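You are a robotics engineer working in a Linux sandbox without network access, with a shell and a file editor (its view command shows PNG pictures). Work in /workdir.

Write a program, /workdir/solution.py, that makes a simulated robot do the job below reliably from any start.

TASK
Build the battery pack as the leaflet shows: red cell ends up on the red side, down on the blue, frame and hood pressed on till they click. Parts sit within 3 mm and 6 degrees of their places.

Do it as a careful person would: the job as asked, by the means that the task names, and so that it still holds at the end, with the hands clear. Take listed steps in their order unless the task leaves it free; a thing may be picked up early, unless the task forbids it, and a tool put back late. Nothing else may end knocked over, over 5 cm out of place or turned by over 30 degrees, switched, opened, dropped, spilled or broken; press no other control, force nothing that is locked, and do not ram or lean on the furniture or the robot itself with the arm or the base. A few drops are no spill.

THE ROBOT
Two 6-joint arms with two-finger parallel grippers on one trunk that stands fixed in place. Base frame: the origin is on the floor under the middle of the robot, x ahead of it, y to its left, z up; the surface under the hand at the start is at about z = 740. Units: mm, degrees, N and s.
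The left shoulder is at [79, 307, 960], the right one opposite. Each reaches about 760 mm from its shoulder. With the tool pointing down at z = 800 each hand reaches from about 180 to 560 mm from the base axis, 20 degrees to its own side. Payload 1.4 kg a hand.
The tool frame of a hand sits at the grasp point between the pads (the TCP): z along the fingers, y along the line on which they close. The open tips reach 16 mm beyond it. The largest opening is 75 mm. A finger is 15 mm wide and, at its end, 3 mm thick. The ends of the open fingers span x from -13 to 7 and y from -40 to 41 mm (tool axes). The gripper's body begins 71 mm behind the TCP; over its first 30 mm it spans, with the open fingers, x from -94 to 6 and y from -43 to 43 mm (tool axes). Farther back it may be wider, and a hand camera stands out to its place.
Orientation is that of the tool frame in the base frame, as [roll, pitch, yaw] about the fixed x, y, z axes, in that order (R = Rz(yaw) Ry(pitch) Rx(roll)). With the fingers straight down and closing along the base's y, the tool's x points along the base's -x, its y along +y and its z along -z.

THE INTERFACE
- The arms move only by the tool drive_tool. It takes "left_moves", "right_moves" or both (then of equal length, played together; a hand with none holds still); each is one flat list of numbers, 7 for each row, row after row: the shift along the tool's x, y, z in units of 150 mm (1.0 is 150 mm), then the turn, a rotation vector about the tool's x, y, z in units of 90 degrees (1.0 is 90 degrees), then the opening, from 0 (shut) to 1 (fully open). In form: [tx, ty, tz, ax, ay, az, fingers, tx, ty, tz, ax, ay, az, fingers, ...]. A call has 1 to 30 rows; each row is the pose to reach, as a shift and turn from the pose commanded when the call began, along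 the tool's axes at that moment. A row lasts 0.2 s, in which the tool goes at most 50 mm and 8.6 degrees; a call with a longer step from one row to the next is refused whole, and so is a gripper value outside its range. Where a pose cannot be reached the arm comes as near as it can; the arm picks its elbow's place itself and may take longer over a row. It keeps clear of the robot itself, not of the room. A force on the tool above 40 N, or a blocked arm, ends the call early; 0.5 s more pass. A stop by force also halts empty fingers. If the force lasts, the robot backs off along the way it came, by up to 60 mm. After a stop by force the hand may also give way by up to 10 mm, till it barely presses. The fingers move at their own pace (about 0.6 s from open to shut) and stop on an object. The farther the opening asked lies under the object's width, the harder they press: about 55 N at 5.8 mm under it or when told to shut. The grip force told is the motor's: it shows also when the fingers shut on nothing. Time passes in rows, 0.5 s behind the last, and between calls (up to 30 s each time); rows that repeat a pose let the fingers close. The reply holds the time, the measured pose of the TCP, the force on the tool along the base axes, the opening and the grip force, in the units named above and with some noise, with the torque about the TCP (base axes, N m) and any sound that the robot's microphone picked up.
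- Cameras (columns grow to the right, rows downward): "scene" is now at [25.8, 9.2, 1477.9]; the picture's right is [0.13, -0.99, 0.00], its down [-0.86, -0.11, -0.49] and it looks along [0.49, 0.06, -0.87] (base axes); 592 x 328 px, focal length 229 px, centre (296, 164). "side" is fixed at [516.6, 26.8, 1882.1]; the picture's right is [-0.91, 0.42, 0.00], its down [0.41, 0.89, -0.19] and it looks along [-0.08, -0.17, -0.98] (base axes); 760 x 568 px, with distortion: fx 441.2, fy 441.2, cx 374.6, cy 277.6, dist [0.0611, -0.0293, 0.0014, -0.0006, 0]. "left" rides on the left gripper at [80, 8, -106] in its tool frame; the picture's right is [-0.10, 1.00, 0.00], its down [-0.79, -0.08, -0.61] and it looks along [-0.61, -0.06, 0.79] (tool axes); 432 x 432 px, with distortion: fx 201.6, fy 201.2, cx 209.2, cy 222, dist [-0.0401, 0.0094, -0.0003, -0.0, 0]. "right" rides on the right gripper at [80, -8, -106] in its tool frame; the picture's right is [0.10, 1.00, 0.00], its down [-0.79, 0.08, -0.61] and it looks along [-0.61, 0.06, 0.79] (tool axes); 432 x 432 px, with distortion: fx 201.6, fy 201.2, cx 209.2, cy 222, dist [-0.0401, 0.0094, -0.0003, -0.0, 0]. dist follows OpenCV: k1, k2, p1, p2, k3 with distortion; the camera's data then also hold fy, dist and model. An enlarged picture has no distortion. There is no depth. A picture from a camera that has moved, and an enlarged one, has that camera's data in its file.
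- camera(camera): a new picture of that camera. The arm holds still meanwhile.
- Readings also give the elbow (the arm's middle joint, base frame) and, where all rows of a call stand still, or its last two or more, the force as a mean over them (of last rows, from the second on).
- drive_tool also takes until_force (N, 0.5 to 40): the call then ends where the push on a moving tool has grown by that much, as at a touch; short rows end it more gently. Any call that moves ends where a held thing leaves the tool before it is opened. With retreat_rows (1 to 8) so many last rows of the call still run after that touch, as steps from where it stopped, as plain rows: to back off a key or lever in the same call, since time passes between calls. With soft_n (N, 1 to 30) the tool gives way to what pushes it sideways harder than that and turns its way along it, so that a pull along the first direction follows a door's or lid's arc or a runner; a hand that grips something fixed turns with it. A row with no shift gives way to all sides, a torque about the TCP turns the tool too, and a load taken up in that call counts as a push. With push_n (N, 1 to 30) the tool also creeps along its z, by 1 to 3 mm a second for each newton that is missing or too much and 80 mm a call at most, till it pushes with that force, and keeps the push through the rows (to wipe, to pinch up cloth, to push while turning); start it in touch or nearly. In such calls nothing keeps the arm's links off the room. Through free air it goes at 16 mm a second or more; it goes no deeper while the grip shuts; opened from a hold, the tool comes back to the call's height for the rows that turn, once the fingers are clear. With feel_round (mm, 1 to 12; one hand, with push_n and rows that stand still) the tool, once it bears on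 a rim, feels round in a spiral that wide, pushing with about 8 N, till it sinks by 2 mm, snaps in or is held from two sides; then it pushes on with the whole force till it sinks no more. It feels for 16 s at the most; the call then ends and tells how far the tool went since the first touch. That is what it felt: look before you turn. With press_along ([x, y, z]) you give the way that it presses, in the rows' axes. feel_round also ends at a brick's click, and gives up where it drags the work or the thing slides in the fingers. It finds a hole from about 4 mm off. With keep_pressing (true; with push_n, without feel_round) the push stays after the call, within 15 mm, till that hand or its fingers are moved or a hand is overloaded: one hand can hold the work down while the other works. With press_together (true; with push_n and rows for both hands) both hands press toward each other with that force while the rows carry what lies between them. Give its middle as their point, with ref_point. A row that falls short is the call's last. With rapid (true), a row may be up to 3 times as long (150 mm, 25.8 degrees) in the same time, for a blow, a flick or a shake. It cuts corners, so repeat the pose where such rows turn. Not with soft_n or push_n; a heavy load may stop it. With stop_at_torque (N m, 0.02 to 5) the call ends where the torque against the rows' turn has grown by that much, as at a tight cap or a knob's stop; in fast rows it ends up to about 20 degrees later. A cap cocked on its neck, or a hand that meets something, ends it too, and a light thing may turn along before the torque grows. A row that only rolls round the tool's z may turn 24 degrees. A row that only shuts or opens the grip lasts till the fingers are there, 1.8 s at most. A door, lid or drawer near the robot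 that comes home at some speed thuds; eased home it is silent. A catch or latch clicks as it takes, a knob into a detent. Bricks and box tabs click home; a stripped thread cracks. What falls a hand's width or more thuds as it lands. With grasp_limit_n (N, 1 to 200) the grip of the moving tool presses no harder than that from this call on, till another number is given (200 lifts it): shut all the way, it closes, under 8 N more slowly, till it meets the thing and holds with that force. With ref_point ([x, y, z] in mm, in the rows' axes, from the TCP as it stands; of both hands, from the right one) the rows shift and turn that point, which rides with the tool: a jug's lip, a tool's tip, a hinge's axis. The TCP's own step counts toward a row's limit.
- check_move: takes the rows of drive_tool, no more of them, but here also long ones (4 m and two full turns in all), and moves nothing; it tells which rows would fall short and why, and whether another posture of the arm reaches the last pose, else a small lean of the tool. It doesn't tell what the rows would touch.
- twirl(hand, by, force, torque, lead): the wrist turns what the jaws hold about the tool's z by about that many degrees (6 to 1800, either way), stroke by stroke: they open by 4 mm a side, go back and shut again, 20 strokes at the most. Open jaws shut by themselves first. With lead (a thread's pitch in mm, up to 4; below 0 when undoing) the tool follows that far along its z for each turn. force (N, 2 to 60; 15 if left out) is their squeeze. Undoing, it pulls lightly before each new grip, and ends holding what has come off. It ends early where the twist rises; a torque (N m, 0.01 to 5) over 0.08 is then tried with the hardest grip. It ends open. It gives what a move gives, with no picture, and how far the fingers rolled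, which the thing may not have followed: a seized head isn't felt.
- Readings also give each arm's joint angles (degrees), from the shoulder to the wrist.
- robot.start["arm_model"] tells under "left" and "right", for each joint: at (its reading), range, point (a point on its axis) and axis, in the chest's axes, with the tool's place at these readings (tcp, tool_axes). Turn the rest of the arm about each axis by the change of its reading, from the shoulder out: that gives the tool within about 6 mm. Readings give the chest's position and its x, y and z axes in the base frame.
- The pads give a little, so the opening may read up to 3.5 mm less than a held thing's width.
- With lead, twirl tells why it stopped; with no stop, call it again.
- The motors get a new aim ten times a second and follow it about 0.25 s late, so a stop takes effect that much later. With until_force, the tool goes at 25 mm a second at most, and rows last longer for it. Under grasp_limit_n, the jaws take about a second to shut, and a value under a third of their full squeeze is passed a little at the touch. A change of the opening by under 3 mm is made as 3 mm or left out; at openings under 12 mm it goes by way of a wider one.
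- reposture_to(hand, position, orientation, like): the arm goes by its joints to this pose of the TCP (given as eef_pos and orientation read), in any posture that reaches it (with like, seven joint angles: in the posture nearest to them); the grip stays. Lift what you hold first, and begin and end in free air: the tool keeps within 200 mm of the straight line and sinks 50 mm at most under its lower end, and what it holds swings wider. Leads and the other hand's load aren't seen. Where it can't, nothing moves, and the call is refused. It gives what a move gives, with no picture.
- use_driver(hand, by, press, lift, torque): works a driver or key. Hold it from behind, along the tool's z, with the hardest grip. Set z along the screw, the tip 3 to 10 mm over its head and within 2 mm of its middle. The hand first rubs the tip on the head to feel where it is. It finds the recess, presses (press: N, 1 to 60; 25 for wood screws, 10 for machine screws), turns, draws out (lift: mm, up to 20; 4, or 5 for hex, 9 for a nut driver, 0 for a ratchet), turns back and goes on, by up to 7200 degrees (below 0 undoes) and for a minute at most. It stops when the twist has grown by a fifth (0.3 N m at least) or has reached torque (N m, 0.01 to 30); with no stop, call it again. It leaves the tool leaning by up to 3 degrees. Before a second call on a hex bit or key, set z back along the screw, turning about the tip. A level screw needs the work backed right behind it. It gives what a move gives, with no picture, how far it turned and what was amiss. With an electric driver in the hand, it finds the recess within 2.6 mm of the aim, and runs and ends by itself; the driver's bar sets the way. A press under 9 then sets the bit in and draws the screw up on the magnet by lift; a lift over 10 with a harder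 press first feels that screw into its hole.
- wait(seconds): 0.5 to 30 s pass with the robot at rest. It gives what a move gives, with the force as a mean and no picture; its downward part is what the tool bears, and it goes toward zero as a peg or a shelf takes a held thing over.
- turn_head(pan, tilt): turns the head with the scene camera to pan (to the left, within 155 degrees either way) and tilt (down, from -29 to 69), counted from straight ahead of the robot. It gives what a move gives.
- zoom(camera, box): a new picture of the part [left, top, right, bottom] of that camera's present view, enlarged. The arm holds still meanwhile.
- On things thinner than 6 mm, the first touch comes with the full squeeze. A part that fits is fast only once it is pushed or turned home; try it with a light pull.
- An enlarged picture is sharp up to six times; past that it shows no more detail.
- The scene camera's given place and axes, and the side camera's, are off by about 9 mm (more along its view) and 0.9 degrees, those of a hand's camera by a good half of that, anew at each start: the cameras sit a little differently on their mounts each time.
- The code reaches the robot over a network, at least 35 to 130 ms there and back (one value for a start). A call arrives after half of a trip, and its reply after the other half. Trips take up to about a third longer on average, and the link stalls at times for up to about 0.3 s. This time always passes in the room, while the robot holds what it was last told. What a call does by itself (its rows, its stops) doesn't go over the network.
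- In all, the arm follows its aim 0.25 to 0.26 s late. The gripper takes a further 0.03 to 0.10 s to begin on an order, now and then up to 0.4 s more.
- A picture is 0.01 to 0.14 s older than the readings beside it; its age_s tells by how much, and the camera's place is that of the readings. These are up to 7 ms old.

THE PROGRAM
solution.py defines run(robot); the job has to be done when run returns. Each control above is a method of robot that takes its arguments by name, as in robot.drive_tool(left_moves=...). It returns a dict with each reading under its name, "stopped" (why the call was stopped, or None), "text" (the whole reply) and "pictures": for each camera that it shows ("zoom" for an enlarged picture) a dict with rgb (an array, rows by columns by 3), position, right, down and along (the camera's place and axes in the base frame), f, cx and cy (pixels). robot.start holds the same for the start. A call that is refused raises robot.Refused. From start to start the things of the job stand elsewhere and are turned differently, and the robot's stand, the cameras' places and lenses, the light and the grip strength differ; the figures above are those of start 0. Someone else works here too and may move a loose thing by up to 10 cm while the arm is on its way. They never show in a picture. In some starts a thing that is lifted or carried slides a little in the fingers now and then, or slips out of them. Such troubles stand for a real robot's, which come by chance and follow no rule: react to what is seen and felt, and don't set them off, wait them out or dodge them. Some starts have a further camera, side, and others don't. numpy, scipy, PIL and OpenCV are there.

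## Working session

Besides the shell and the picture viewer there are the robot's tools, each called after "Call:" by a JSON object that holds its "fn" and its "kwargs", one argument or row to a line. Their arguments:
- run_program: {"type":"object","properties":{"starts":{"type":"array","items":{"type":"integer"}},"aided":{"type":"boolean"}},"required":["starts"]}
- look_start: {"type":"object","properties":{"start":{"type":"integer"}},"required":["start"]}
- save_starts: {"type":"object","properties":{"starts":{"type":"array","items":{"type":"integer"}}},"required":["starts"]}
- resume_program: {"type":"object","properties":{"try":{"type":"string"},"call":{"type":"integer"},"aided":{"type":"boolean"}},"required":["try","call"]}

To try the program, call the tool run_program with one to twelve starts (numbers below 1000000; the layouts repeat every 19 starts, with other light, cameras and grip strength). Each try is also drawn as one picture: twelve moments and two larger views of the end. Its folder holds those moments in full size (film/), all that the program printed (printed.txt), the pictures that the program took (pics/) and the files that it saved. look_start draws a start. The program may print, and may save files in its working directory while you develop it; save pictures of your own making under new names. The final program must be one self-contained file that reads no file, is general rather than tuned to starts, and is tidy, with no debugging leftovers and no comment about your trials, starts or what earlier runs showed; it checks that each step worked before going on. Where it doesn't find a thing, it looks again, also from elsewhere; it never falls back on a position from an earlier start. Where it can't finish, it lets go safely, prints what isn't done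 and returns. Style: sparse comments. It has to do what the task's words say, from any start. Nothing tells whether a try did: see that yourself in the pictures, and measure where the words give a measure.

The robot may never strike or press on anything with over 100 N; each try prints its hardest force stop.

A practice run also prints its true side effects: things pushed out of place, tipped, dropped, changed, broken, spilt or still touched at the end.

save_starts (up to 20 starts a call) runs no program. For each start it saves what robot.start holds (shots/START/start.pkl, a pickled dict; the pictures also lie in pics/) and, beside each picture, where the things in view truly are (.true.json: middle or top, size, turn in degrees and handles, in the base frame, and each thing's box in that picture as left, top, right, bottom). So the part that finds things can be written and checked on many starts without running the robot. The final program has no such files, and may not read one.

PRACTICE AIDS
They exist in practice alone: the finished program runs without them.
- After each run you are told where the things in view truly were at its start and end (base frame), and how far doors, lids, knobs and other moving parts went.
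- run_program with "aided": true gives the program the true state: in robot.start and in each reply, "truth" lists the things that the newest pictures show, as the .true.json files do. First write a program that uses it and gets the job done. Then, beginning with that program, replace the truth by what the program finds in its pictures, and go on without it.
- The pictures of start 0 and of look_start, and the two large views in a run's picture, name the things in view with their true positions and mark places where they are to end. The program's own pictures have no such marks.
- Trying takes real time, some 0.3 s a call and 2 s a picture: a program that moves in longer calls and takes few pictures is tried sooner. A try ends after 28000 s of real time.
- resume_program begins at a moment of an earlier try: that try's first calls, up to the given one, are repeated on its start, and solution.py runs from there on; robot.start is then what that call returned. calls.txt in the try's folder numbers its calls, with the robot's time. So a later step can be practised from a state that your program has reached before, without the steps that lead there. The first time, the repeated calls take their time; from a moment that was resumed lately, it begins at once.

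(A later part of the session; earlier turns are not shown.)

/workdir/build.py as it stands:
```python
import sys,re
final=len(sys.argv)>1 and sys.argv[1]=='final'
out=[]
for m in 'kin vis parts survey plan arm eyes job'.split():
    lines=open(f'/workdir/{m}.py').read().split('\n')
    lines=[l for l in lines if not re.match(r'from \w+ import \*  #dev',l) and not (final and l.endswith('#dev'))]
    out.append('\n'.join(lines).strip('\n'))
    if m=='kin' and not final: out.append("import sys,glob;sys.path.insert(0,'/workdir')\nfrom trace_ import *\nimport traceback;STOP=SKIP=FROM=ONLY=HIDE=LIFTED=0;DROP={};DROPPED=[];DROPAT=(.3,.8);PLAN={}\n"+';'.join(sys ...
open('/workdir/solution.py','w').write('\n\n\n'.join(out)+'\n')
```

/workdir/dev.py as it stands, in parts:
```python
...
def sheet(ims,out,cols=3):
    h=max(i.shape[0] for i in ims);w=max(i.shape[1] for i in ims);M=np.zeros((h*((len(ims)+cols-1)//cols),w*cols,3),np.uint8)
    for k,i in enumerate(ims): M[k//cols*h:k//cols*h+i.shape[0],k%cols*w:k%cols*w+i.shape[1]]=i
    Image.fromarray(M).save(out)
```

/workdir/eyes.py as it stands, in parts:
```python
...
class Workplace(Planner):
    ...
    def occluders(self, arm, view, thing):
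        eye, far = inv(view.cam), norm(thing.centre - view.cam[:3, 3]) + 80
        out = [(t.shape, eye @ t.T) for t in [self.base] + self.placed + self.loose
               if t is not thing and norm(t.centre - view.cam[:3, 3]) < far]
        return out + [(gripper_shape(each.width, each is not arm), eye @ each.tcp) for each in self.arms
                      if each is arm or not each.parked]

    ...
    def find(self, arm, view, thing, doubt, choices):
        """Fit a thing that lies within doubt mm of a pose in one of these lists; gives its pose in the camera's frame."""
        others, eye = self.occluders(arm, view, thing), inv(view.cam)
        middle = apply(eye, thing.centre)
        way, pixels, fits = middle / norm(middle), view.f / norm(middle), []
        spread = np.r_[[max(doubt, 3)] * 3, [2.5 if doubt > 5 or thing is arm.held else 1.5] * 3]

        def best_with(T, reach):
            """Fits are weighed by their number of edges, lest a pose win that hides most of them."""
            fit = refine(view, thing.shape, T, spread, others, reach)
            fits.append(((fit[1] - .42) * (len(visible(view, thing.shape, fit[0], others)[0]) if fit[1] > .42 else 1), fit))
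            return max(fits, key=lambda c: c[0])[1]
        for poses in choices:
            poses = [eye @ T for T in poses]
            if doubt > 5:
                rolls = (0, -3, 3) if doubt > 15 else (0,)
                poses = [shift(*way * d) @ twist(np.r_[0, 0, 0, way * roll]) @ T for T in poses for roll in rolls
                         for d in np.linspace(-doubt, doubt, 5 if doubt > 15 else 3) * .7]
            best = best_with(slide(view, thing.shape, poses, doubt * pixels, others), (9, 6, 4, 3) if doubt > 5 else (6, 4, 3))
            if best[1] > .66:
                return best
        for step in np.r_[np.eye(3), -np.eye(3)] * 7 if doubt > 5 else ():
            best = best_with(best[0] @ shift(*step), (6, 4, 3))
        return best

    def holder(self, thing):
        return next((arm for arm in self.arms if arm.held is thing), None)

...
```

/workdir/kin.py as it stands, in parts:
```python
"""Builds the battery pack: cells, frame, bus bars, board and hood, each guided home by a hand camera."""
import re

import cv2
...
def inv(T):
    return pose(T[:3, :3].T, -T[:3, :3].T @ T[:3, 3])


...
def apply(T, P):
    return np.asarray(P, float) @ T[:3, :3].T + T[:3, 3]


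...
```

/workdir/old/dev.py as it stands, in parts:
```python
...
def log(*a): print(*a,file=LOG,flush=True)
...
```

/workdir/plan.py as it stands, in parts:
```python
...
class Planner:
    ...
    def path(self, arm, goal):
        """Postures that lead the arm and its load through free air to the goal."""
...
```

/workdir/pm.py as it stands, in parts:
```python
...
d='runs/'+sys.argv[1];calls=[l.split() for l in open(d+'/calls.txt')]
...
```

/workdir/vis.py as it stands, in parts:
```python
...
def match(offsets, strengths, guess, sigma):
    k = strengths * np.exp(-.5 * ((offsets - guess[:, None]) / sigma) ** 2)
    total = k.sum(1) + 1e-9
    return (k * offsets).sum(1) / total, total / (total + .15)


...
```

```bash
cd /workdir && ls runs/064_start200 | head -20; ls runs/064_start200 | grep -c .; cat mont.py; cat trace_.py; cat vis.py
```

```text
calls.txt
film
film.png
log.txt
pics
printed.txt
s
solution.py
survey0.pkl
survey1.pkl
survey2.pkl
survey3.pkl
survey4.pkl
survey5.pkl
14
import sys
from PIL import Image
def mont(files,out,cols=2,scale=1.0):
    ims=[Image.open(f).convert('RGB') for f in files]
    ims=[i.resize((int(i.width*scale),int(i.height*scale)),Image.LANCZOS) for i in ims]
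    w=max(i.width for i in ims);h=max(i.height for i in ims)
    rows=(len(ims)+cols-1)//cols
    M=Image.new('RGB',(w*cols,h*rows))
    for k,i in enumerate(ims): M.paste(i,((k%cols)*w,(k//cols)*h))
    M.save(out)
if __name__=='__main__':
    mont(sys.argv[4:],sys.argv[1],int(sys.argv[2]),float(sys.argv[3]))
import numpy as np,os,pickle,time
from dev import draw
from PIL import Image
_log=open('log.txt','w');_n=[0];T0=time.time();now=[0]
def log(*a,level=1):
    a=[('%.2f'%x if isinstance(x,(float,np.floating)) else x) for x in a]
    print(*a,file=_log,flush=True)
def snap(tag,view,items):
    _n[0]+=1;os.makedirs('s',exist_ok=True);Image.fromarray(draw(view,items,1.25)).save('s/%03d_%s.jpg'%(_n[0],tag),quality=88);return _n[0]
def truths(r):
    t=r.get('truth',[]);t=t.get('things',t) if isinstance(t,dict) else t
    return [(x['name'].split()[-2][:4],[round(c) for c in x['centre']],round(x.get('tilt',0)),round(x['yaw'])) for x in t if x['name']!='thing']
KNOWN=('time_s','left_','right_','chest','head ','right joints','left joints','stops so far')
def extra(r):
    now[0]=r['time_s']
    for l in r['text'].split('\n'):
        if l and not l.startswith(KNOWN): log('  TEXT',r['time_s'],l[:300])
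from kin import *  #dev


class Shape:
    """Boxes and upright rods, with the edges and colours that a picture shows of them."""

    def __init__(self):
        self.points, self.tangents, self.boxes, self.rods, self.paints = [], [], [], [], []

    def paint(self, colour, weight, points, normals=(0, 0, 1)):
        points = np.array(points, float)
        self.paints.append((colour, weight, points, np.broadcast_to(normals, points.shape)))

    def line(self, a, b, gap=2.5):
        a, b = np.array(a, float), np.array(b, float)
        n = max(1, int(norm(b - a) / gap + .37))
        self.points += list(a + np.outer((np.arange(n) + .5) / n, b - a))
        self.tangents += [(b - a) / norm(b - a)] * n

    def rect(self, x0, x1, y0, y1, z, gap=2.5):
        corners = [(x0, y0, z), (x1, y0, z), (x1, y1, z), (x0, y1, z)]
        for i in range(4):
            self.line(corners[i - 1], corners[i], gap)

    def ring(self, x, y, z, r, n=24):
        for a in np.arange(n) * 2 * np.pi / n:
            self.points.append(np.array([x + r * np.cos(a), y + r * np.sin(a), z]))
            self.tangents.append(np.array([-np.sin(a), np.cos(a), 0]))

    def box(self, x0, x1, y0, y1, z0, z1, edges='tbv', gap=2.5):
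        """edges: those of the top (t), of the bottom (b) and the vertical ones (v)."""
        self.boxes.append(np.array([[min(x0, x1), min(y0, y1), z0], [max(x0, x1), max(y0, y1), z1]], float))
        if 't' in edges:
            self.rect(x0, x1, y0, y1, z1, gap)
        if 'b' in edges:
            self.rect(x0, x1, y0, y1, z0, gap)
        if 'v' in edges:
            for x, y, _ in grid((x0, x1), (y0, y1), 0):
                self.line((x, y, z0), (x, y, z1), gap * .7)

    def rod(self, x, y, r, z0, z1):
        self.rods.append((x, y, r, z0, z1))

    def joined(self, other, at):
        """This shape with another one standing at that point."""
        s = Shape()
        s.points, s.tangents = self.points + [p + at for p in other.points], self.tangents + other.tangents
        s.boxes += self.boxes + [box + at for box in other.boxes]
        s.rods = self.rods + [tuple(np.add(rod, (at[0], at[1], 0, at[2], at[2]))) for rod in other.rods]
        return s

    def above(self, z):
        """The boxes and rods that reach over this height."""
        s = Shape()
        s.boxes, s.rods = [box for box in self.boxes if box[1, 2] > z], self.rods
        return s

    def edges(self, eye):
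        points, tangents = list(self.points), list(self.tangents)
        for x, y, r, z0, z1 in self.rods:
            d = eye[:2] - (x, y)
            middle, half = np.arctan2(d[1], d[0]), np.arccos(min(1, r / norm(d)))
            n = int((z1 - z0) / 1.7 + .37)
            for a in (middle - half, middle + half):
                points += [(x + r * np.cos(a), y + r * np.sin(a), z0 + (z1 - z0) * (k + .5) / n) for k in range(n)]
                tangents += [(0, 0, 1.)] * n
        return np.array(points), np.array(tangents)

    def hides(self, eye, P, grow=-.25):
        d = P - eye
        d = np.where(np.abs(d) < 1e-9, 1e-9, d)
        end = 1 - (.8 + 2 * max(grow, 0)) / norm(d)
        out = np.zeros(len(P), bool)
        for lo, hi in self.boxes:
            a, b = (lo - grow - eye) / d, (hi + grow - eye) / d
            out |= np.maximum(np.minimum(a, b).max(1), 0) < np.minimum(np.maximum(a, b).min(1), end)
        A = (d[:, :2] ** 2).sum(1)
        for x, y, r, z0, z1 in self.rods:
            e = eye[:2] - (x, y)
            B = d[:, :2] @ e
            s = np.sqrt(np.maximum(B * B - A * (e @ e - (r + grow) ** 2), 0))
            a, b = (z0 - grow - eye[2]) / d[:, 2], (z1 + grow - eye[2]) / d[:, 2]
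            enter = np.maximum(np.maximum((-B - s) / A, np.minimum(a, b)), 0)
            out |= enter < np.minimum(np.minimum((s - B) / A, np.maximum(a, b)), end)
        return out

    def distance(self, P):
        gaps = [np.maximum(lo - P, P - hi) for lo, hi in self.boxes]
        gaps += [np.stack([norm(P[..., :2] - (x, y)) - r, np.maximum(z0 - P[..., 2], P[..., 2] - z1)], -1)
                 for x, y, r, z0, z1 in self.rods]
        return np.min([norm(np.maximum(d, 0)) + np.minimum(d.max(-1), 0) for d in gaps], 0)

    def bounds(self):
        corners = self.boxes + [np.array([[x - r, y - r, z0], [x + r, y + r, z1]]) for x, y, r, z0, z1 in self.rods]
        return np.min(corners, (0, 1)), np.max(corners, (0, 1))

    def corners(self):
        return grid(*np.transpose(self.bounds()))

    def filling(self):
        """Points spread through the shape and over its skin."""
        points = grid(*(np.linspace(a, b, 2 + int((b - a) / 22)) for a, b in zip(*self.bounds())))
        return points[self.distance(points) < 5]


def ramp(x, lo, hi):
    return np.clip((x - lo) / (hi - lo), 0, 1).astype(np.float32)


def camera_pose(picture):
    u, _, v = np.linalg.svd(np.array([picture['right'], picture['down'], picture['along']]).T)
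    return pose(u @ v, picture['position'])


class View:
    def __init__(self, picture):
        self.rgb, self.f, self.centre = picture['rgb'], picture['f'], np.array([picture['cx'], picture['cy']]) - .5
        self.cam = camera_pose(picture)
        self.size = np.array(self.rgb.shape[1::-1])
        self.img = cv2.GaussianBlur(self.rgb.astype(np.float32), (0, 0), .9)
        self.gx = cv2.Sobel(self.img, cv2.CV_32F, 1, 0, scale=.125)
        self.gy = cv2.Sobel(self.img, cv2.CV_32F, 0, 1, scale=.125)
        self.level = cv2.GaussianBlur(self.img.mean(2), (0, 0), 2) + 25
        self.edge_maps = []

    def colours(self, bench):
        """How much each pixel looks like each colour, given the colour of the bench top."""
        r, g, b = np.moveaxis(self.img / bench.astype(np.float32) + .08, 2, 0)
        s = (r + g + b) / 3
        grey = ramp((np.maximum(np.maximum(r, g), b) - np.minimum(np.minimum(r, g), b)) / s, .42, .28)
        tint = (b - r) / s
        return dict(red=ramp((r - 1.25 * np.maximum(g, b)) / s, .15, .5),
                    blue=ramp((b - np.maximum(r, g)) / s, .22, .5),
                    green=ramp((g - r) / s, .12, .3) * ramp((g - b) / s, -.1, 0),
                    yellow=ramp((g - b) / s, .3, .55) * ramp((r - g) / s, 0, .15),
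                    white=ramp(s, 1.35, 1.7) * grey, black=ramp(s, .75, .6) * grey,
                    clear=ramp(tint, .05, .13) * ramp(tint, .55, .4) * ramp((b - g) / s, -.01, .04),
                    bench=ramp(np.hypot(r - g, b - g) / s, .13, .08) * ramp(s, .55, .65) * ramp(s, 1.6, 1.45))

    def pixel(self, X):
        return X[..., :2] / np.maximum(X[..., 2:], 1) * self.f + self.centre

    def inside(self, uv, rim=3):
        return ((uv > rim) & (uv < self.size - 1 - rim)).all(-1)

    @staticmethod
    def sample(img, uv):
        uv = uv.astype(np.float32)
        return cv2.remap(img, uv[..., 0], uv[..., 1], cv2.INTER_LINEAR, borderMode=cv2.BORDER_REPLICATE)

    @staticmethod
    def strength(across, along, level):
        w = np.maximum(across - 1.5 * along - .6, 0) / level
        return w * w / (w * w + .045 ** 2)

    def peaks(self, uv, n, reach):
        """Offsets and strengths of the edges that cross each normal."""
        s = np.arange(-reach - 1, reach + 2.)
        t = n[:, ::-1] * (-1, 1)
        at = uv[:, None] + s[None, :, None] * n[:, None]
        gx = sum(self.sample(self.gx, at + k * t[:, None]) for k in (-1.5, 0, 1.5)) / 3
        gy = sum(self.sample(self.gy, at + k * t[:, None]) for k in (-1.5, 0, 1.5)) / 3
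        across, along = (norm(gx * d[:, None, :1] + gy * d[:, None, 1:]) for d in (n, t))
        a, b, c = across[:, :-2], across[:, 1:-1], across[:, 2:]
        top = (b > a) & (b >= c) & self.inside(at[:, 1:-1])
        return (s[1:-1] + top * .5 * (a - c) / np.minimum(a - 2 * b + c, -1e-6),
                top * self.strength(across, along, self.sample(self.level, at))[:, 1:-1])

    def edge_map(self, k):
        """Nearness of edges whose normal points the k-th of eight ways."""
        for a in np.arange(len(self.edge_maps), 8) * np.pi / 8:
            c, s = np.float32(np.cos(a)), np.float32(np.sin(a))
            w = self.strength(norm(self.gx * c + self.gy * s), norm(self.gy * c - self.gx * s), self.level)
            w = cv2.GaussianBlur(cv2.dilate(w, np.ones((3, 3))), (0, 0), 1.2)
            self.edge_maps.append(w - .5 * cv2.GaussianBlur(w, (0, 0), 7))
        return self.edge_maps[k]


def painted(view, maps, shape, poses):
    """How well the colours in the picture agree with the shape at each of these poses (camera frame)."""
    total = np.zeros(len(poses))
    for colour, weight, P, N in shape.paints:
        turned = poses[:, :3, :3].transpose(0, 2, 1)
        X = P @ turned + poses[:, None, :3, 3]
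        uv = view.pixel(X)
        u, v = np.moveaxis(np.clip(np.round(uv), 0, view.size - 1).astype(int), 2, 0)
        seen = (((N @ turned) * X).sum(2) < -.15 * norm(X)) & view.inside(uv, 0)
        total += weight * ((maps[colour][v, u] * seen).sum(1) + .2) / (seen.sum(1) + .5)
    return total


def visible(view, shape, T, others=()):
    """Edge points of the shape at T (camera frame) that nothing hides, with their pixels and normals."""
    eye = inv(T)[:3, 3]
    P, tangents = shape.edges(eye)
    X = apply(T, P)
    uv = view.pixel(X)
    t = view.pixel(X + .1 * tangents @ T[:3, :3].T) - uv
    ok = (X[:, 2] > 20) & view.inside(uv) & (norm(t) * X[:, 2] > .025 * view.f) & ~shape.hides(eye, P)
    for other, at in others:
        ok[ok] = ~other.hides(inv(at)[:3, 3], apply(inv(at), X[ok]), .4)
    return P[ok], uv[ok], (t[ok] / norm(t[ok])[:, None])[:, ::-1] * (-1, 1)


def match(offsets, strengths, guess, sigma):
    k = strengths * np.exp(-.5 * ((offsets - guess[:, None]) / sigma) ** 2)
    total = k.sum(1) + 1e-9
    return (k * offsets).sum(1) / total, total / (total + .15)


def refine(view, shape, T, spread, others=(), reach=(8, 4, 3), prior=None):
    """Fit a pose to the picture's edges; spread is how far (mm, degrees) it may lie from the prior.

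    Gives the pose, the share of the edges that were found, and the information matrix of the fit.
    """
    prior = T if prior is None else prior
    stiff = np.diag(1 / np.square(spread))
    for r in reach:
        P, uv, n = visible(view, shape, T, others)
        if len(P) < 12:
            return T, 0., stiff
        offsets, strengths = view.peaks(uv, n, r)
        X = apply(T, P)
        slope = np.c_[n, -(n * X[:, :2]).sum(1) / X[:, 2]] * view.f / X[:, 2:] @ T[:3, :3]
        J, x, x0 = np.c_[slope, np.cross(P, slope) * DEG], np.zeros(6), untwist(inv(T) @ prior)
        for sigma in np.geomspace(r * .55, max(.8, r * .2), 6):
            target, weight = match(offsets, strengths, J @ x, sigma)
            weighted = J.T * weight / (4 * sigma ** 2)
            information = weighted @ J + stiff
            x = np.linalg.solve(information, weighted @ target + stiff @ x0)
        T = T @ twist(x)
    return T, float(match(offsets, strengths, J @ x, 1.)[1].mean()), information


def slide(view, shape, poses, span, others=()):
    """Of these poses, each slid across the picture by up to span pixels, the one whose edges agree best."""
    span = int(np.clip(span, 3, 150))
    pad = span + 1
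    maps = [np.pad(view.edge_map(k), pad) for k in range(8)]
    g = np.arange(-span, span + 1) / span
    bias = 1 - .1 * (g[:, None] ** 2 + g ** 2)
    best = (0, poses[0])
    for T in poses:
        P, uv, n = visible(view, shape, T, others)
        if len(P) < 12:
            continue
        ways = np.round(np.arctan2(n[:, 1], n[:, 0]) / np.pi * 8).astype(int) % 8
        total = bias * sum(maps[k][v:v + 2 * span + 1, u:u + 2 * span + 1]
                           for (u, v), k in zip(np.round(uv).astype(int) + 1, ways)) / (len(P) + 20)
        v, u = np.unravel_index(total.argmax(), total.shape)
        if total[v, u] > best[0]:
            step = np.array([u - span, v - span, 0]) * apply(T, P)[:, 2].mean() / view.f
            best = (total[v, u], shift(*step) @ T)
    return best[1]
```

```bash
cd /workdir && d=runs/064_start200/s; python3 mont.py /tmp/m.png 3 0.8 $d/334_* $d/335_* $d/345_* $d/348_* $d/359_* $d/369_*
```

```text
(no output)
```

View /tmp/m.png

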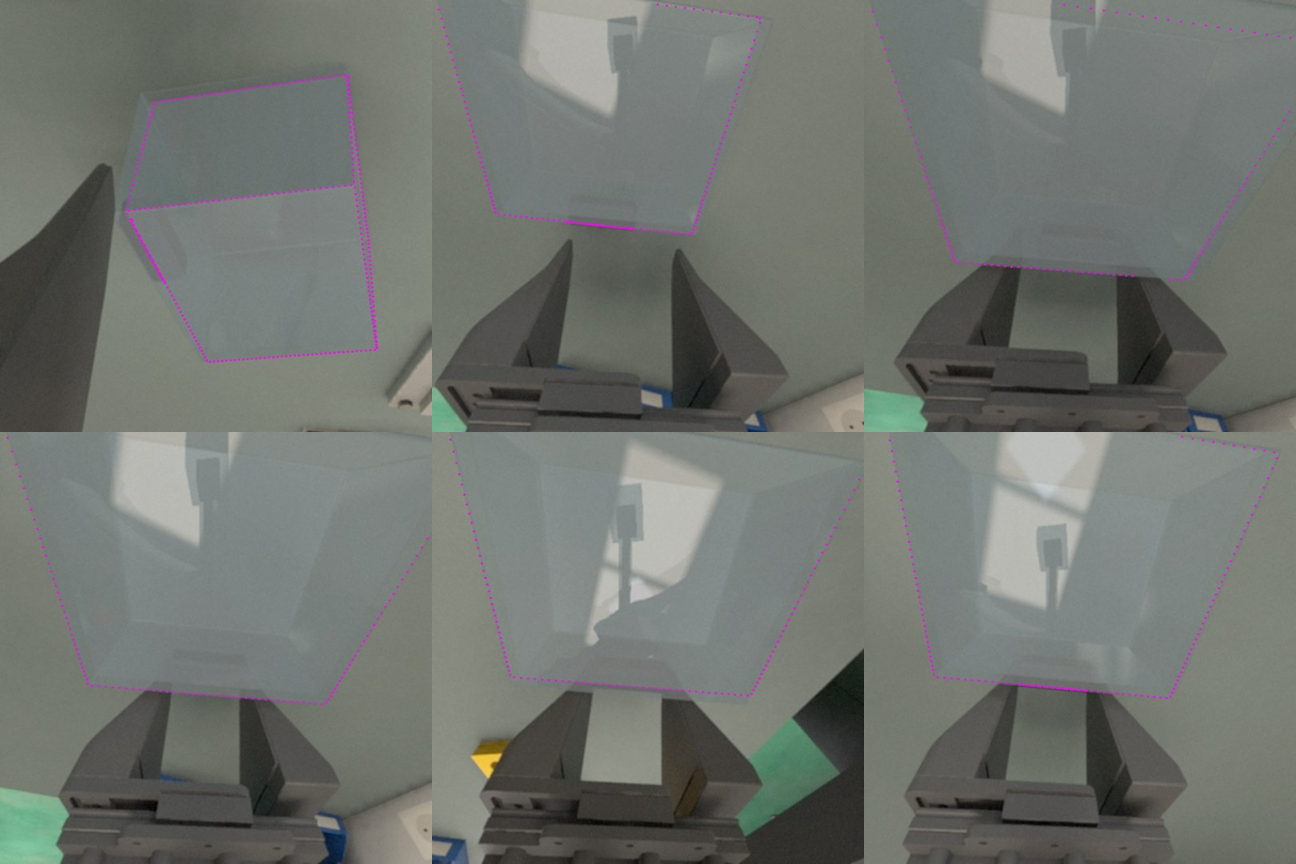

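```bash
cd /workdir && cat > hq.py <<'E'
import glob,re,numpy as np
rows=[]
for f in sorted(glob.glob('runs/*/log.txt')):
    if int(f[5:8])<38: continue
    L=open(f).read().split('\n');ph=None;Q={'take':[],'held':[],'pack':[],'seat':[]}
    for l in L:
        if l.startswith('TAKE hood'): ph='take'
        elif ph and l.startswith('  gripped'): ph='held'
        elif ph and l.startswith('INSERT'): ph='pack'
        elif l.startswith('survey'): ph=ph and 'take'
        m=re.match(r'  see \d+ \w hood q ([\d.]+)',l)
        if m and ph: Q[ph].append(float(m[1]))
        m=re.match(r'  seated \d+ hood ([\d.]+)',l)
        if m: Q['seat'].append(float(m[1]))
    if Q['take'] and Q['held']: rows.append((np.median(Q['take']),f[5:-8],{k:(round(float(np.median(v)),2),min(v)) for k,v in Q.items() if v}))
rows.sort(key=lambda r:r[0]);print(len(rows),np.percentile([r[0] for r in rows],(5,25,50,75)))
for r in rows[:14]: print(*r[1:])
E
python3 hq.py; cat pm.py; ls runs/064_start200/pics | tail -5; cat dev.py | head -40
```

```text
74 [0.54425 0.61875 0.65    0.68   ]
043_start97 {'take': (0.4, 0.3), 'held': (0.76, 0.76)}
053_start124 {'take': (0.41, 0.16), 'held': (0.69, 0.69), 'pack': (0.71, 0.64), 'seat': (0.65, 0.65)}
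064_start200 {'take': (0.5, 0.27), 'held': (0.4, 0.36), 'pack': (0.63, 0.55), 'seat': (0.61, 0.6)}
064_start196 {'take': (0.52, 0.41), 'held': (0.53, 0.53), 'pack': (0.59, 0.51), 'seat': (0.62, 0.62)}
038_start67 {'take': (0.56, 0.44), 'held': (0.47, 0.47), 'pack': (0.62, 0.49), 'seat': (0.61, 0.59)}
064_start221 {'take': (0.56, 0.53), 'held': (0.49, 0.49), 'pack': (0.69, 0.64), 'seat': (0.69, 0.69)}
038_start64 {'take': (0.59, 0.53), 'held': (0.65, 0.65), 'pack': (0.7, 0.63), 'seat': (0.71, 0.69)}
038_start70 {'take': (0.59, 0.55), 'held': (0.57, 0.57)}
064_start197 {'take': (0.59, 0.51), 'held': (0.58, 0.58), 'pack': (0.66, 0.62), 'seat': (0.65, 0.63)}
043_start99 {'take': (0.6, 0.44), 'held': (0.68, 0.67), 'pack': (0.67, 0.59), 'seat': (0.69, 0.68)}
053_start121 {'take': (0.6, 0.5), 'held': (0.63, 0.63), 'pack': (0.7, 0.65), 'seat': (0.71, 0.71)}
064_start194 {'take': (0.6, 0.5), 'held': (0.64, 0.64), 'pack': (0.67, 0.59), 'seat': (0.66, 0.64)}
043_start104 {'take': (0.6, 0.47), 'held': (0.54, 0.51), 'pack': (0.65, 0.63), 'seat': (0.64, 0.63)}
038_start60 {'take': (0.61, 0.57), 'held': (0.59, 0.57), 'pack': (0.68, 0.59), 'seat': (0.69, 0.66)}
# pm.py RUN_start OUT cols scale callA callB | call list : montage of the pictures taken in these calls
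import sys,glob,os
from PIL import Image,ImageDraw
d='runs/'+sys.argv[1];calls=[l.split() for l in open(d+'/calls.txt')]
pc=[int(c[0]) for c in calls if c[3] in('zoom','camera')]
fs=sorted([f for f in glob.glob(d+'/pics/*.png') if not os.path.basename(f).startswith('000_')],key=lambda f:int(os.path.basename(f).split('_')[0]))
print(len(pc),len(fs));m=dict(zip(pc,fs))
a=list(map(int,sys.argv[5:]));want=[c for c in pc if a[0]<=c<=a[1]] if len(a)==2 else a
cols,sc=int(sys.argv[3]),float(sys.argv[4]);ims=[]
for c in want:
    i=Image.open(m[c]).convert('RGB');i=i.resize((int(i.width*sc),int(i.height*sc)),Image.LANCZOS).rotate(180);ImageDraw.Draw(i).text((3,3),str(c),fill='yellow');ims.append(i)
w=max(i.width for i in ims);h=max(i.height for i in ims);M=Image.new('RGB',(w*cols,h*-(-len(ims)//cols)))
for k,i in enumerate(ims): M.paste(i,(k%cols*w,k//cols*h))
M.save(sys.argv[2])
765_zoom.png
778_zoom.json
778_zoom.png
779_zoom.json
779_zoom.png
import pickle,sys,json,glob,time
from parts import *
from PIL import Image
np.set_printoptions(precision=2,suppress=True,linewidth=200)
BASES={0:(580,-40),1:(580,10),2:(580,-90),3:(630,-140),4:(630,60),5:(680,60),6:(630,60),7:(630,-40),8:(680,-40),9:(630,160),10:(680,-40),11:(630,-90),12:(580,-40),13:(630,-140),14:(630,260),15:(630,60),16:(580,-40),17:(630,10),18:(630,60)}
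def conv(t):
    n,c,y=t['name'],t['centre'],t['yaw'];p=(c[0],c[1],740)
    if 'cell' in n and 'holder' not in n: return Thing('minus',shift(c[0],c[1],744)) if t['tilt']>90 else Thing('plus',shift(*p))
    for k,kind,a in (('holder','holder',90),('frame','frame',90),('red bus','red',90),('blue bus','blue',-90),('board','board',90)):
        if k in n: return Thing(kind,pose(rz(y+a),p))
    if 'hood' in n: return Thing('hood',pose(rz(y-90)@ry(90),(c[0],c[1],772.5))@shift(0,0,-49.5))
def truth(s):
    seen={}
    for f in sorted(glob.glob(f'/workdir/shots/{s%19}/pics/*.true.json')):
        for t in json.load(open(f))['things']: seen[(t['name'],tuple(t['centre']))]=t
    out=[x for x in map(conv,seen.values()) if x]+[Thing('base',shift(*BASES[s%19],740))]
    if not any(t.kind=='holder' for t in out):
        c=[t for t in seen.values() if 'cell' in t['name'] and t['tilt']>90];m=np.mean([t['centre'] for t in c],0);R=rz(c[0]['yaw']+90)
        out.append(Thing('holder',pose(R,(m[0],m[1],740))@shift(-8.3,0,0)))
    return out
def draw(v,items,k=1.5):
    im=cv2.resize((255*(v.rgb/255.)**.7).astype(np.uint8),None,fx=k,fy=k,interpolation=cv2.INTER_CUBIC)
    for i,(s,T,*o) in enumerate(items):
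        for u in visible(v,s,T,*o)[1]: cv2.circle(im,tuple(np.round(((u+.5)*k-.5)*8).astype(int)),6,[(255,0,255),(255,255,0),(0,255,255)][i%3],-1,cv2.LINE_AA,3)
    return im
def sheet(ims,out,cols=3):
    h=max(i.shape[0] for i in ims);w=max(i.shape[1] for i in ims);M=np.zeros((h*((len(ims)+cols-1)//cols),w*cols,3),np.uint8)
    for k,i in enumerate(ims): M[k//cols*h:k//cols*h+i.shape[0],k%cols*w:k%cols*w+i.shape[1]]=i
    Image.fromarray(M).save(out)
```

```bash
cd /workdir && cat > hm.py <<'E'
# hm.py RUN nums... : raw picture that belongs to an overlay
import sys,glob,os,cv2,numpy as np,json
def raw(run,n):
    o=cv2.imread(glob.glob(f'runs/{run}/s/{n:03d}_*')[0]);o=cv2.resize(o,(54,54),interpolation=cv2.INTER_AREA).astype(float)
    best=[]
    for f in glob.glob(f'runs/{run}/pics/*_zoom.png'):
        k=int(os.path.basename(f).split('_')[0])
        if k<n: continue
        if f not in C:
            r=cv2.imread(f);C[f]=cv2.resize((255*(r/255.)**.7).astype(np.uint8),(54,54),interpolation=cv2.INTER_AREA).astype(float)
        best.append((np.abs(C[f]-o).mean(),f))
    return min(best)[1]
C={}
if __name__=='__main__':
    for n in sys.argv[2:]: print(n,raw(sys.argv[1],int(n)))
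E
python3 hm.py 064_start200 334 335 345 348 359; grep -n "gripped 43" -A3 runs/064_start196/log.txt | grep see; grep -n "gripped 43" -A4 runs/064_start221/log.txt | grep see; grep -n "gripped 43" -A4 runs/038_start67/log.txt | grep see; grep -n "TAKE hood\|survey" runs/064_start200/log.txt; grep -n "turn_head" runs/064_start200/calls.txt runs/064_start196/calls.txt runs/064_start221/calls.txt
```

```text
334 runs/064_start200/pics/594_zoom.png
335 runs/064_start200/pics/596_zoom.png
345 runs/064_start200/pics/627_zoom.png
348 runs/064_start200/pics/635_zoom.png
359 runs/064_start200/pics/681_zoom.png
1349-  see 283 r hood q 0.53 moved [-1.38  1.99  0.15  0.27  0.25  0.6 ]
1432-  see 286 r hood q 0.49 moved [ 1.98 -0.89  0.77 -0.62 -2.    0.42]
1739-  see 349 r hood q 0.47 moved [ 0.27  1.07  1.18 -0.66 -0.17  0.27]
4:survey [('holder', [446, 200, 751], 0), ('hood', [703, -253, 773], 89), ('board', [552, -316, 750], 0), ('red', [553, -501, 753], 0), ('blue', [494, -420, 753], 0), ('frame', [501, -189, 749], 0), ('minus', [425, 190, 779], 0), ('minus', [492, 167, 779], 0), ('minus', [447, 257, 779], 0), ('plus', [566, 234, 775], 0), ('plus', [735, 116, 775], 0), ('plus', [439, -10, 775], 0)]
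1247:survey [('holder', [463, 217, 751], 0), ('hood', [714, -237, 773], 89), ('board', [559, -298, 750], 0), ('red', [548, -402, 753], 0)]
1524:TAKE hood right tow q [  1.5   65.46 100.32 -57.68  11.82  93.34] cost 29.40 [846.0]
1578:survey [('holder', [463, 217, 751], 0), ('hood', [524, -255, 773], 89)]
1585:TAKE hood right final q [-2.8  62.77 54.37 61.46  4.3  66.04] cost 5.67 [917.8]
1598:survey [('holder', [463, 217, 751], 0), ('hood', [525, -256, 773], 89)]
1605:TAKE hood right final q [-3.   59.35 60.83 58.44  4.28 66.02] cost 10.84 [965.2]
1667:survey [('holder', [463, 217, 751], 0), ('hood', [423, -69, 773], 90)]
1674:TAKE hood right final q [ 43.55  54.26  72.    55.07   1.56 -61.28] cost 3.97 [1060.3]
1738:survey [('holder', [463, 217, 751], 0), ('hood', [430, -181, 774], 89)]
1745:TAKE hood right final q [ 1.87 41.48 97.23 43.37 -6.96 76.86] cost 3.73 [1150.5]
runs/064_start200/calls.txt:3:3 4.6 s turn_head
runs/064_start200/calls.txt:408:408 681.4 s turn_head
runs/064_start200/calls.txt:530:530 904.0 s turn_head
runs/064_start200/calls.txt:551:551 936.5 s turn_head
runs/064_start200/calls.txt:601:601 1031.8 s turn_head
runs/064_start200/calls.txt:646:646 1122.0 s turn_head
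runs/064_start196/calls.txt:3:3 3.9 s turn_head
runs/064_start196/calls.txt:440:440 781.5 s turn_head
runs/064_start221/calls.txt:3:3 4.5 s turn_head
runs/064_start221/calls.txt:491:491 869.4 s turn_head
```

```bash
cd /workdir && python3 - <<'E'
import cv2,numpy as np
from dev import sheet
ims=[]
for n in (594,596,635):
    r=cv2.imread(f'runs/064_start200/pics/{n}_zoom.png')[...,::-1].astype(np.float32)
    print(r.shape,r[300:320,10:30].mean((0,1)),r[300:320,10:30].std((0,1)),r[130:150,110:130].mean((0,1)))
    g=cv2.GaussianBlur(r,(0,0),1.5);s=g.mean(2)+25
    t=(g[...,2]-g[...,0])/s; t=np.clip(128+(t-np.median(t))*900,0,255)
    l=np.clip(128+(g.mean(2)-np.median(g.mean(2)))*6,0,255)
    ims+=[r.astype(np.uint8),np.dstack([l]*3).astype(np.uint8),np.dstack([t]*3).astype(np.uint8)]
sheet(ims,'/tmp/m.png')
E
```

```text
(432, 432, 3) [32.49 32.69 28.87] [1.48 1.43 1.5 ] [70.4  75.19 66.39]
(432, 432, 3) [81.02 86.41 76.03] [1.25 1.39 1.39] [86.21 92.68 89.79]
(432, 432, 3) [86.   91.83 80.83] [1.36 1.33 1.4 ] [89.36 98.55 96.12]
```

View /tmp/m.png

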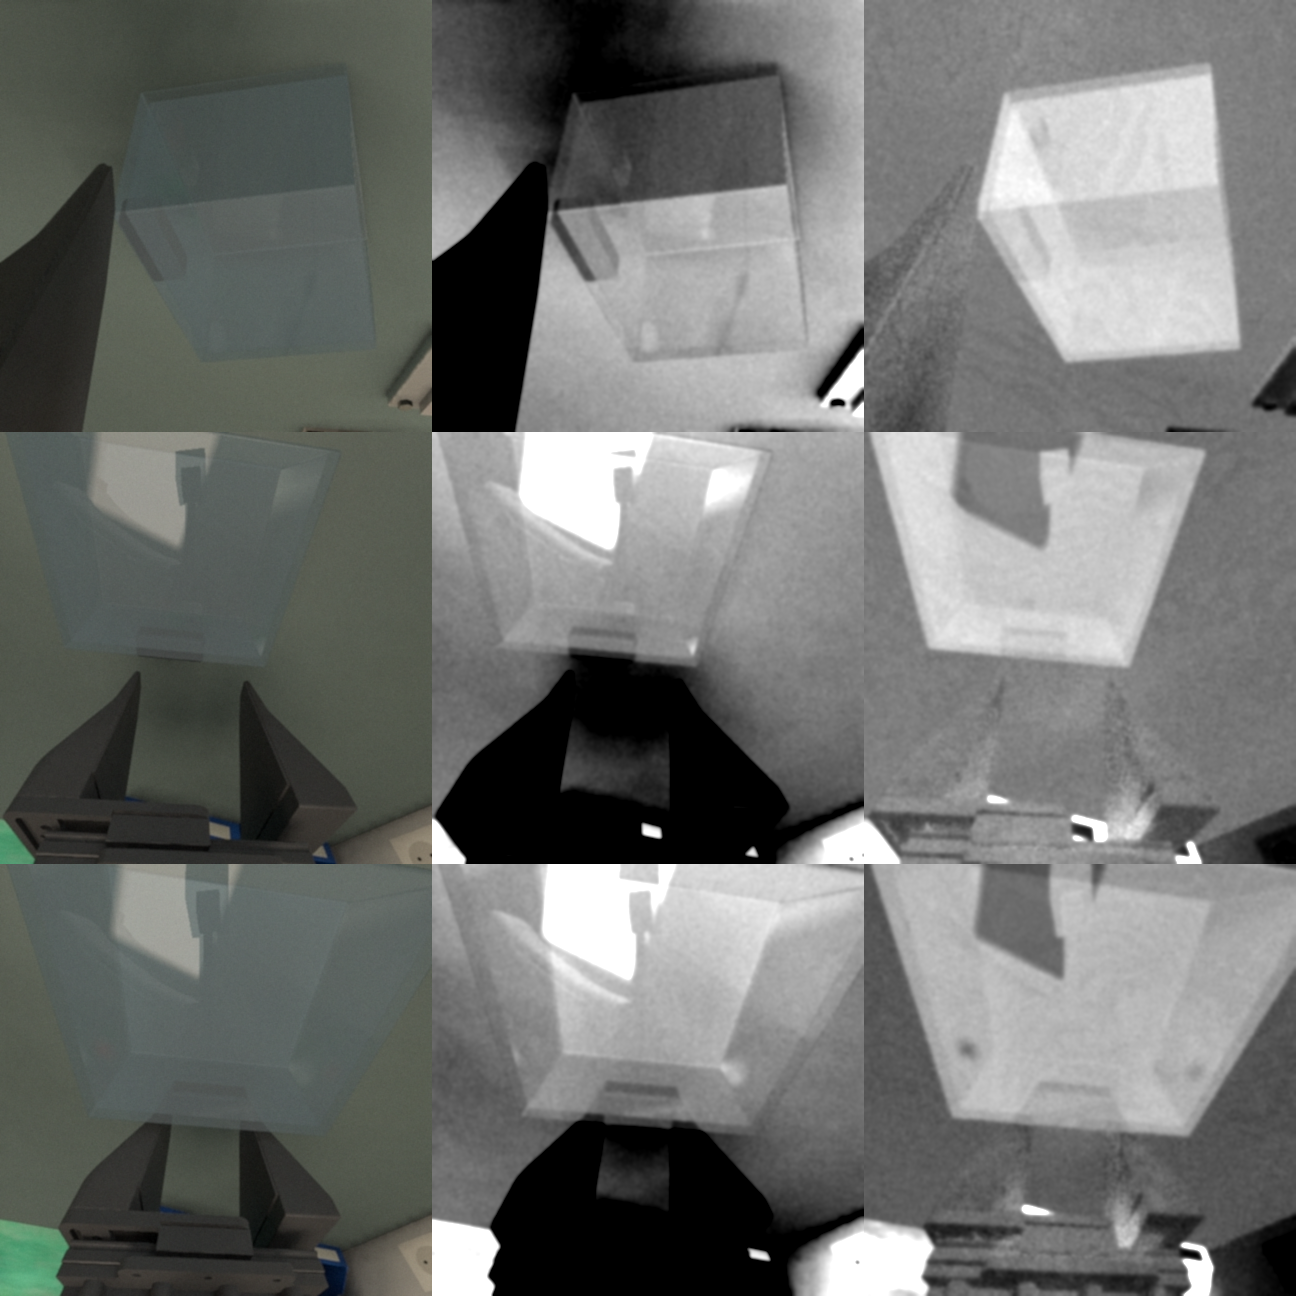

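```bash
cd /workdir && head -12 kin.py && python3 - <<'E'
s=open('vis.py').read()
old='''    def colours(self, bench):'''
new='''    def tinted(self):
        """The same view with stronger edges where the tint changes, as round clear plastic."""
        view = copy.copy(self)
        view.gx, view.gy = (np.dstack([g, 4 * cv2.GaussianBlur(g[..., 2] - g[..., 0], (0, 0), 1.2)]) for g in (self.gx, self.gy))
        view.edge_maps = []
        return view

    def colours(self, bench):'''
assert old in s
open('vis.py','w').write(s.replace(old,new,1))
s=open('eyes.py').read()
old='''        others, eye = self.occluders(arm, view, thing), inv(view.cam)
        middle = apply(eye, thing.centre)
'''
new='''        others, eye = self.occluders(arm, view, thing), inv(view.cam)
        if thing.kind == 'hood': dump(view, thing.T, choices, doubt, others, 'held' if thing is arm.held else 'watch' if self.holder(thing) else 'loose' if thing in self.loose else 'seat')  #dev
        view, middle = view.tinted() if thing.kind == 'hood' else view, apply(eye, thing.centre)
'''
assert old in s
open('eyes.py','w').write(s.replace(old,new,1))
s=open('kin.py').read()
s=s.replace('import re\n','import copy\nimport re\n',1)
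open('kin.py','w').write(s)
open('trace_.py','a').write('''def dump(view,T,choices,doubt,others,how):
    os.makedirs('h',exist_ok=True)
    pickle.dump(dict(rgb=view.rgb,f=view.f,centre=view.centre,cam=view.cam,T=T,choices=choices,doubt=doubt,how=how,others=[(s.boxes,s.rods,at) for s,at in others]),open('h/%03d_%d.pkl'%(_n[0]+1,len(os.listdir('h'))),'wb'))
''')
E
head -12 kin.py; python3 build.py dev; df -h /workdir | tail -1
```

```text
"""Builds the battery pack: cells, frame, bus bars, board and hood, each guided home by a hand camera."""
import re

import cv2
import numpy as np
from scipy.linalg import block_diag
from scipy.spatial.transform import Rotation

DEG = np.pi / 180
TABLE = 740.
JOINT_LOW = np.array([-140, -88, 2, -88, -80, -118])
JOINT_HIGH = np.array([140, 118, 175, 88, 80, 118])
"""Builds the battery pack: cells, frame, bus bars, board and hood, each guided home by a hand camera."""
import copy
import re

import cv2
import numpy as np
from scipy.linalg import block_diag
from scipy.spatial.transform import Rotation

DEG = np.pi / 180
TABLE = 740.
JOINT_LOW = np.array([-140, -88, 2, -88, -80, -118])
/dev/vda        252G   30G   52G  36% /
```

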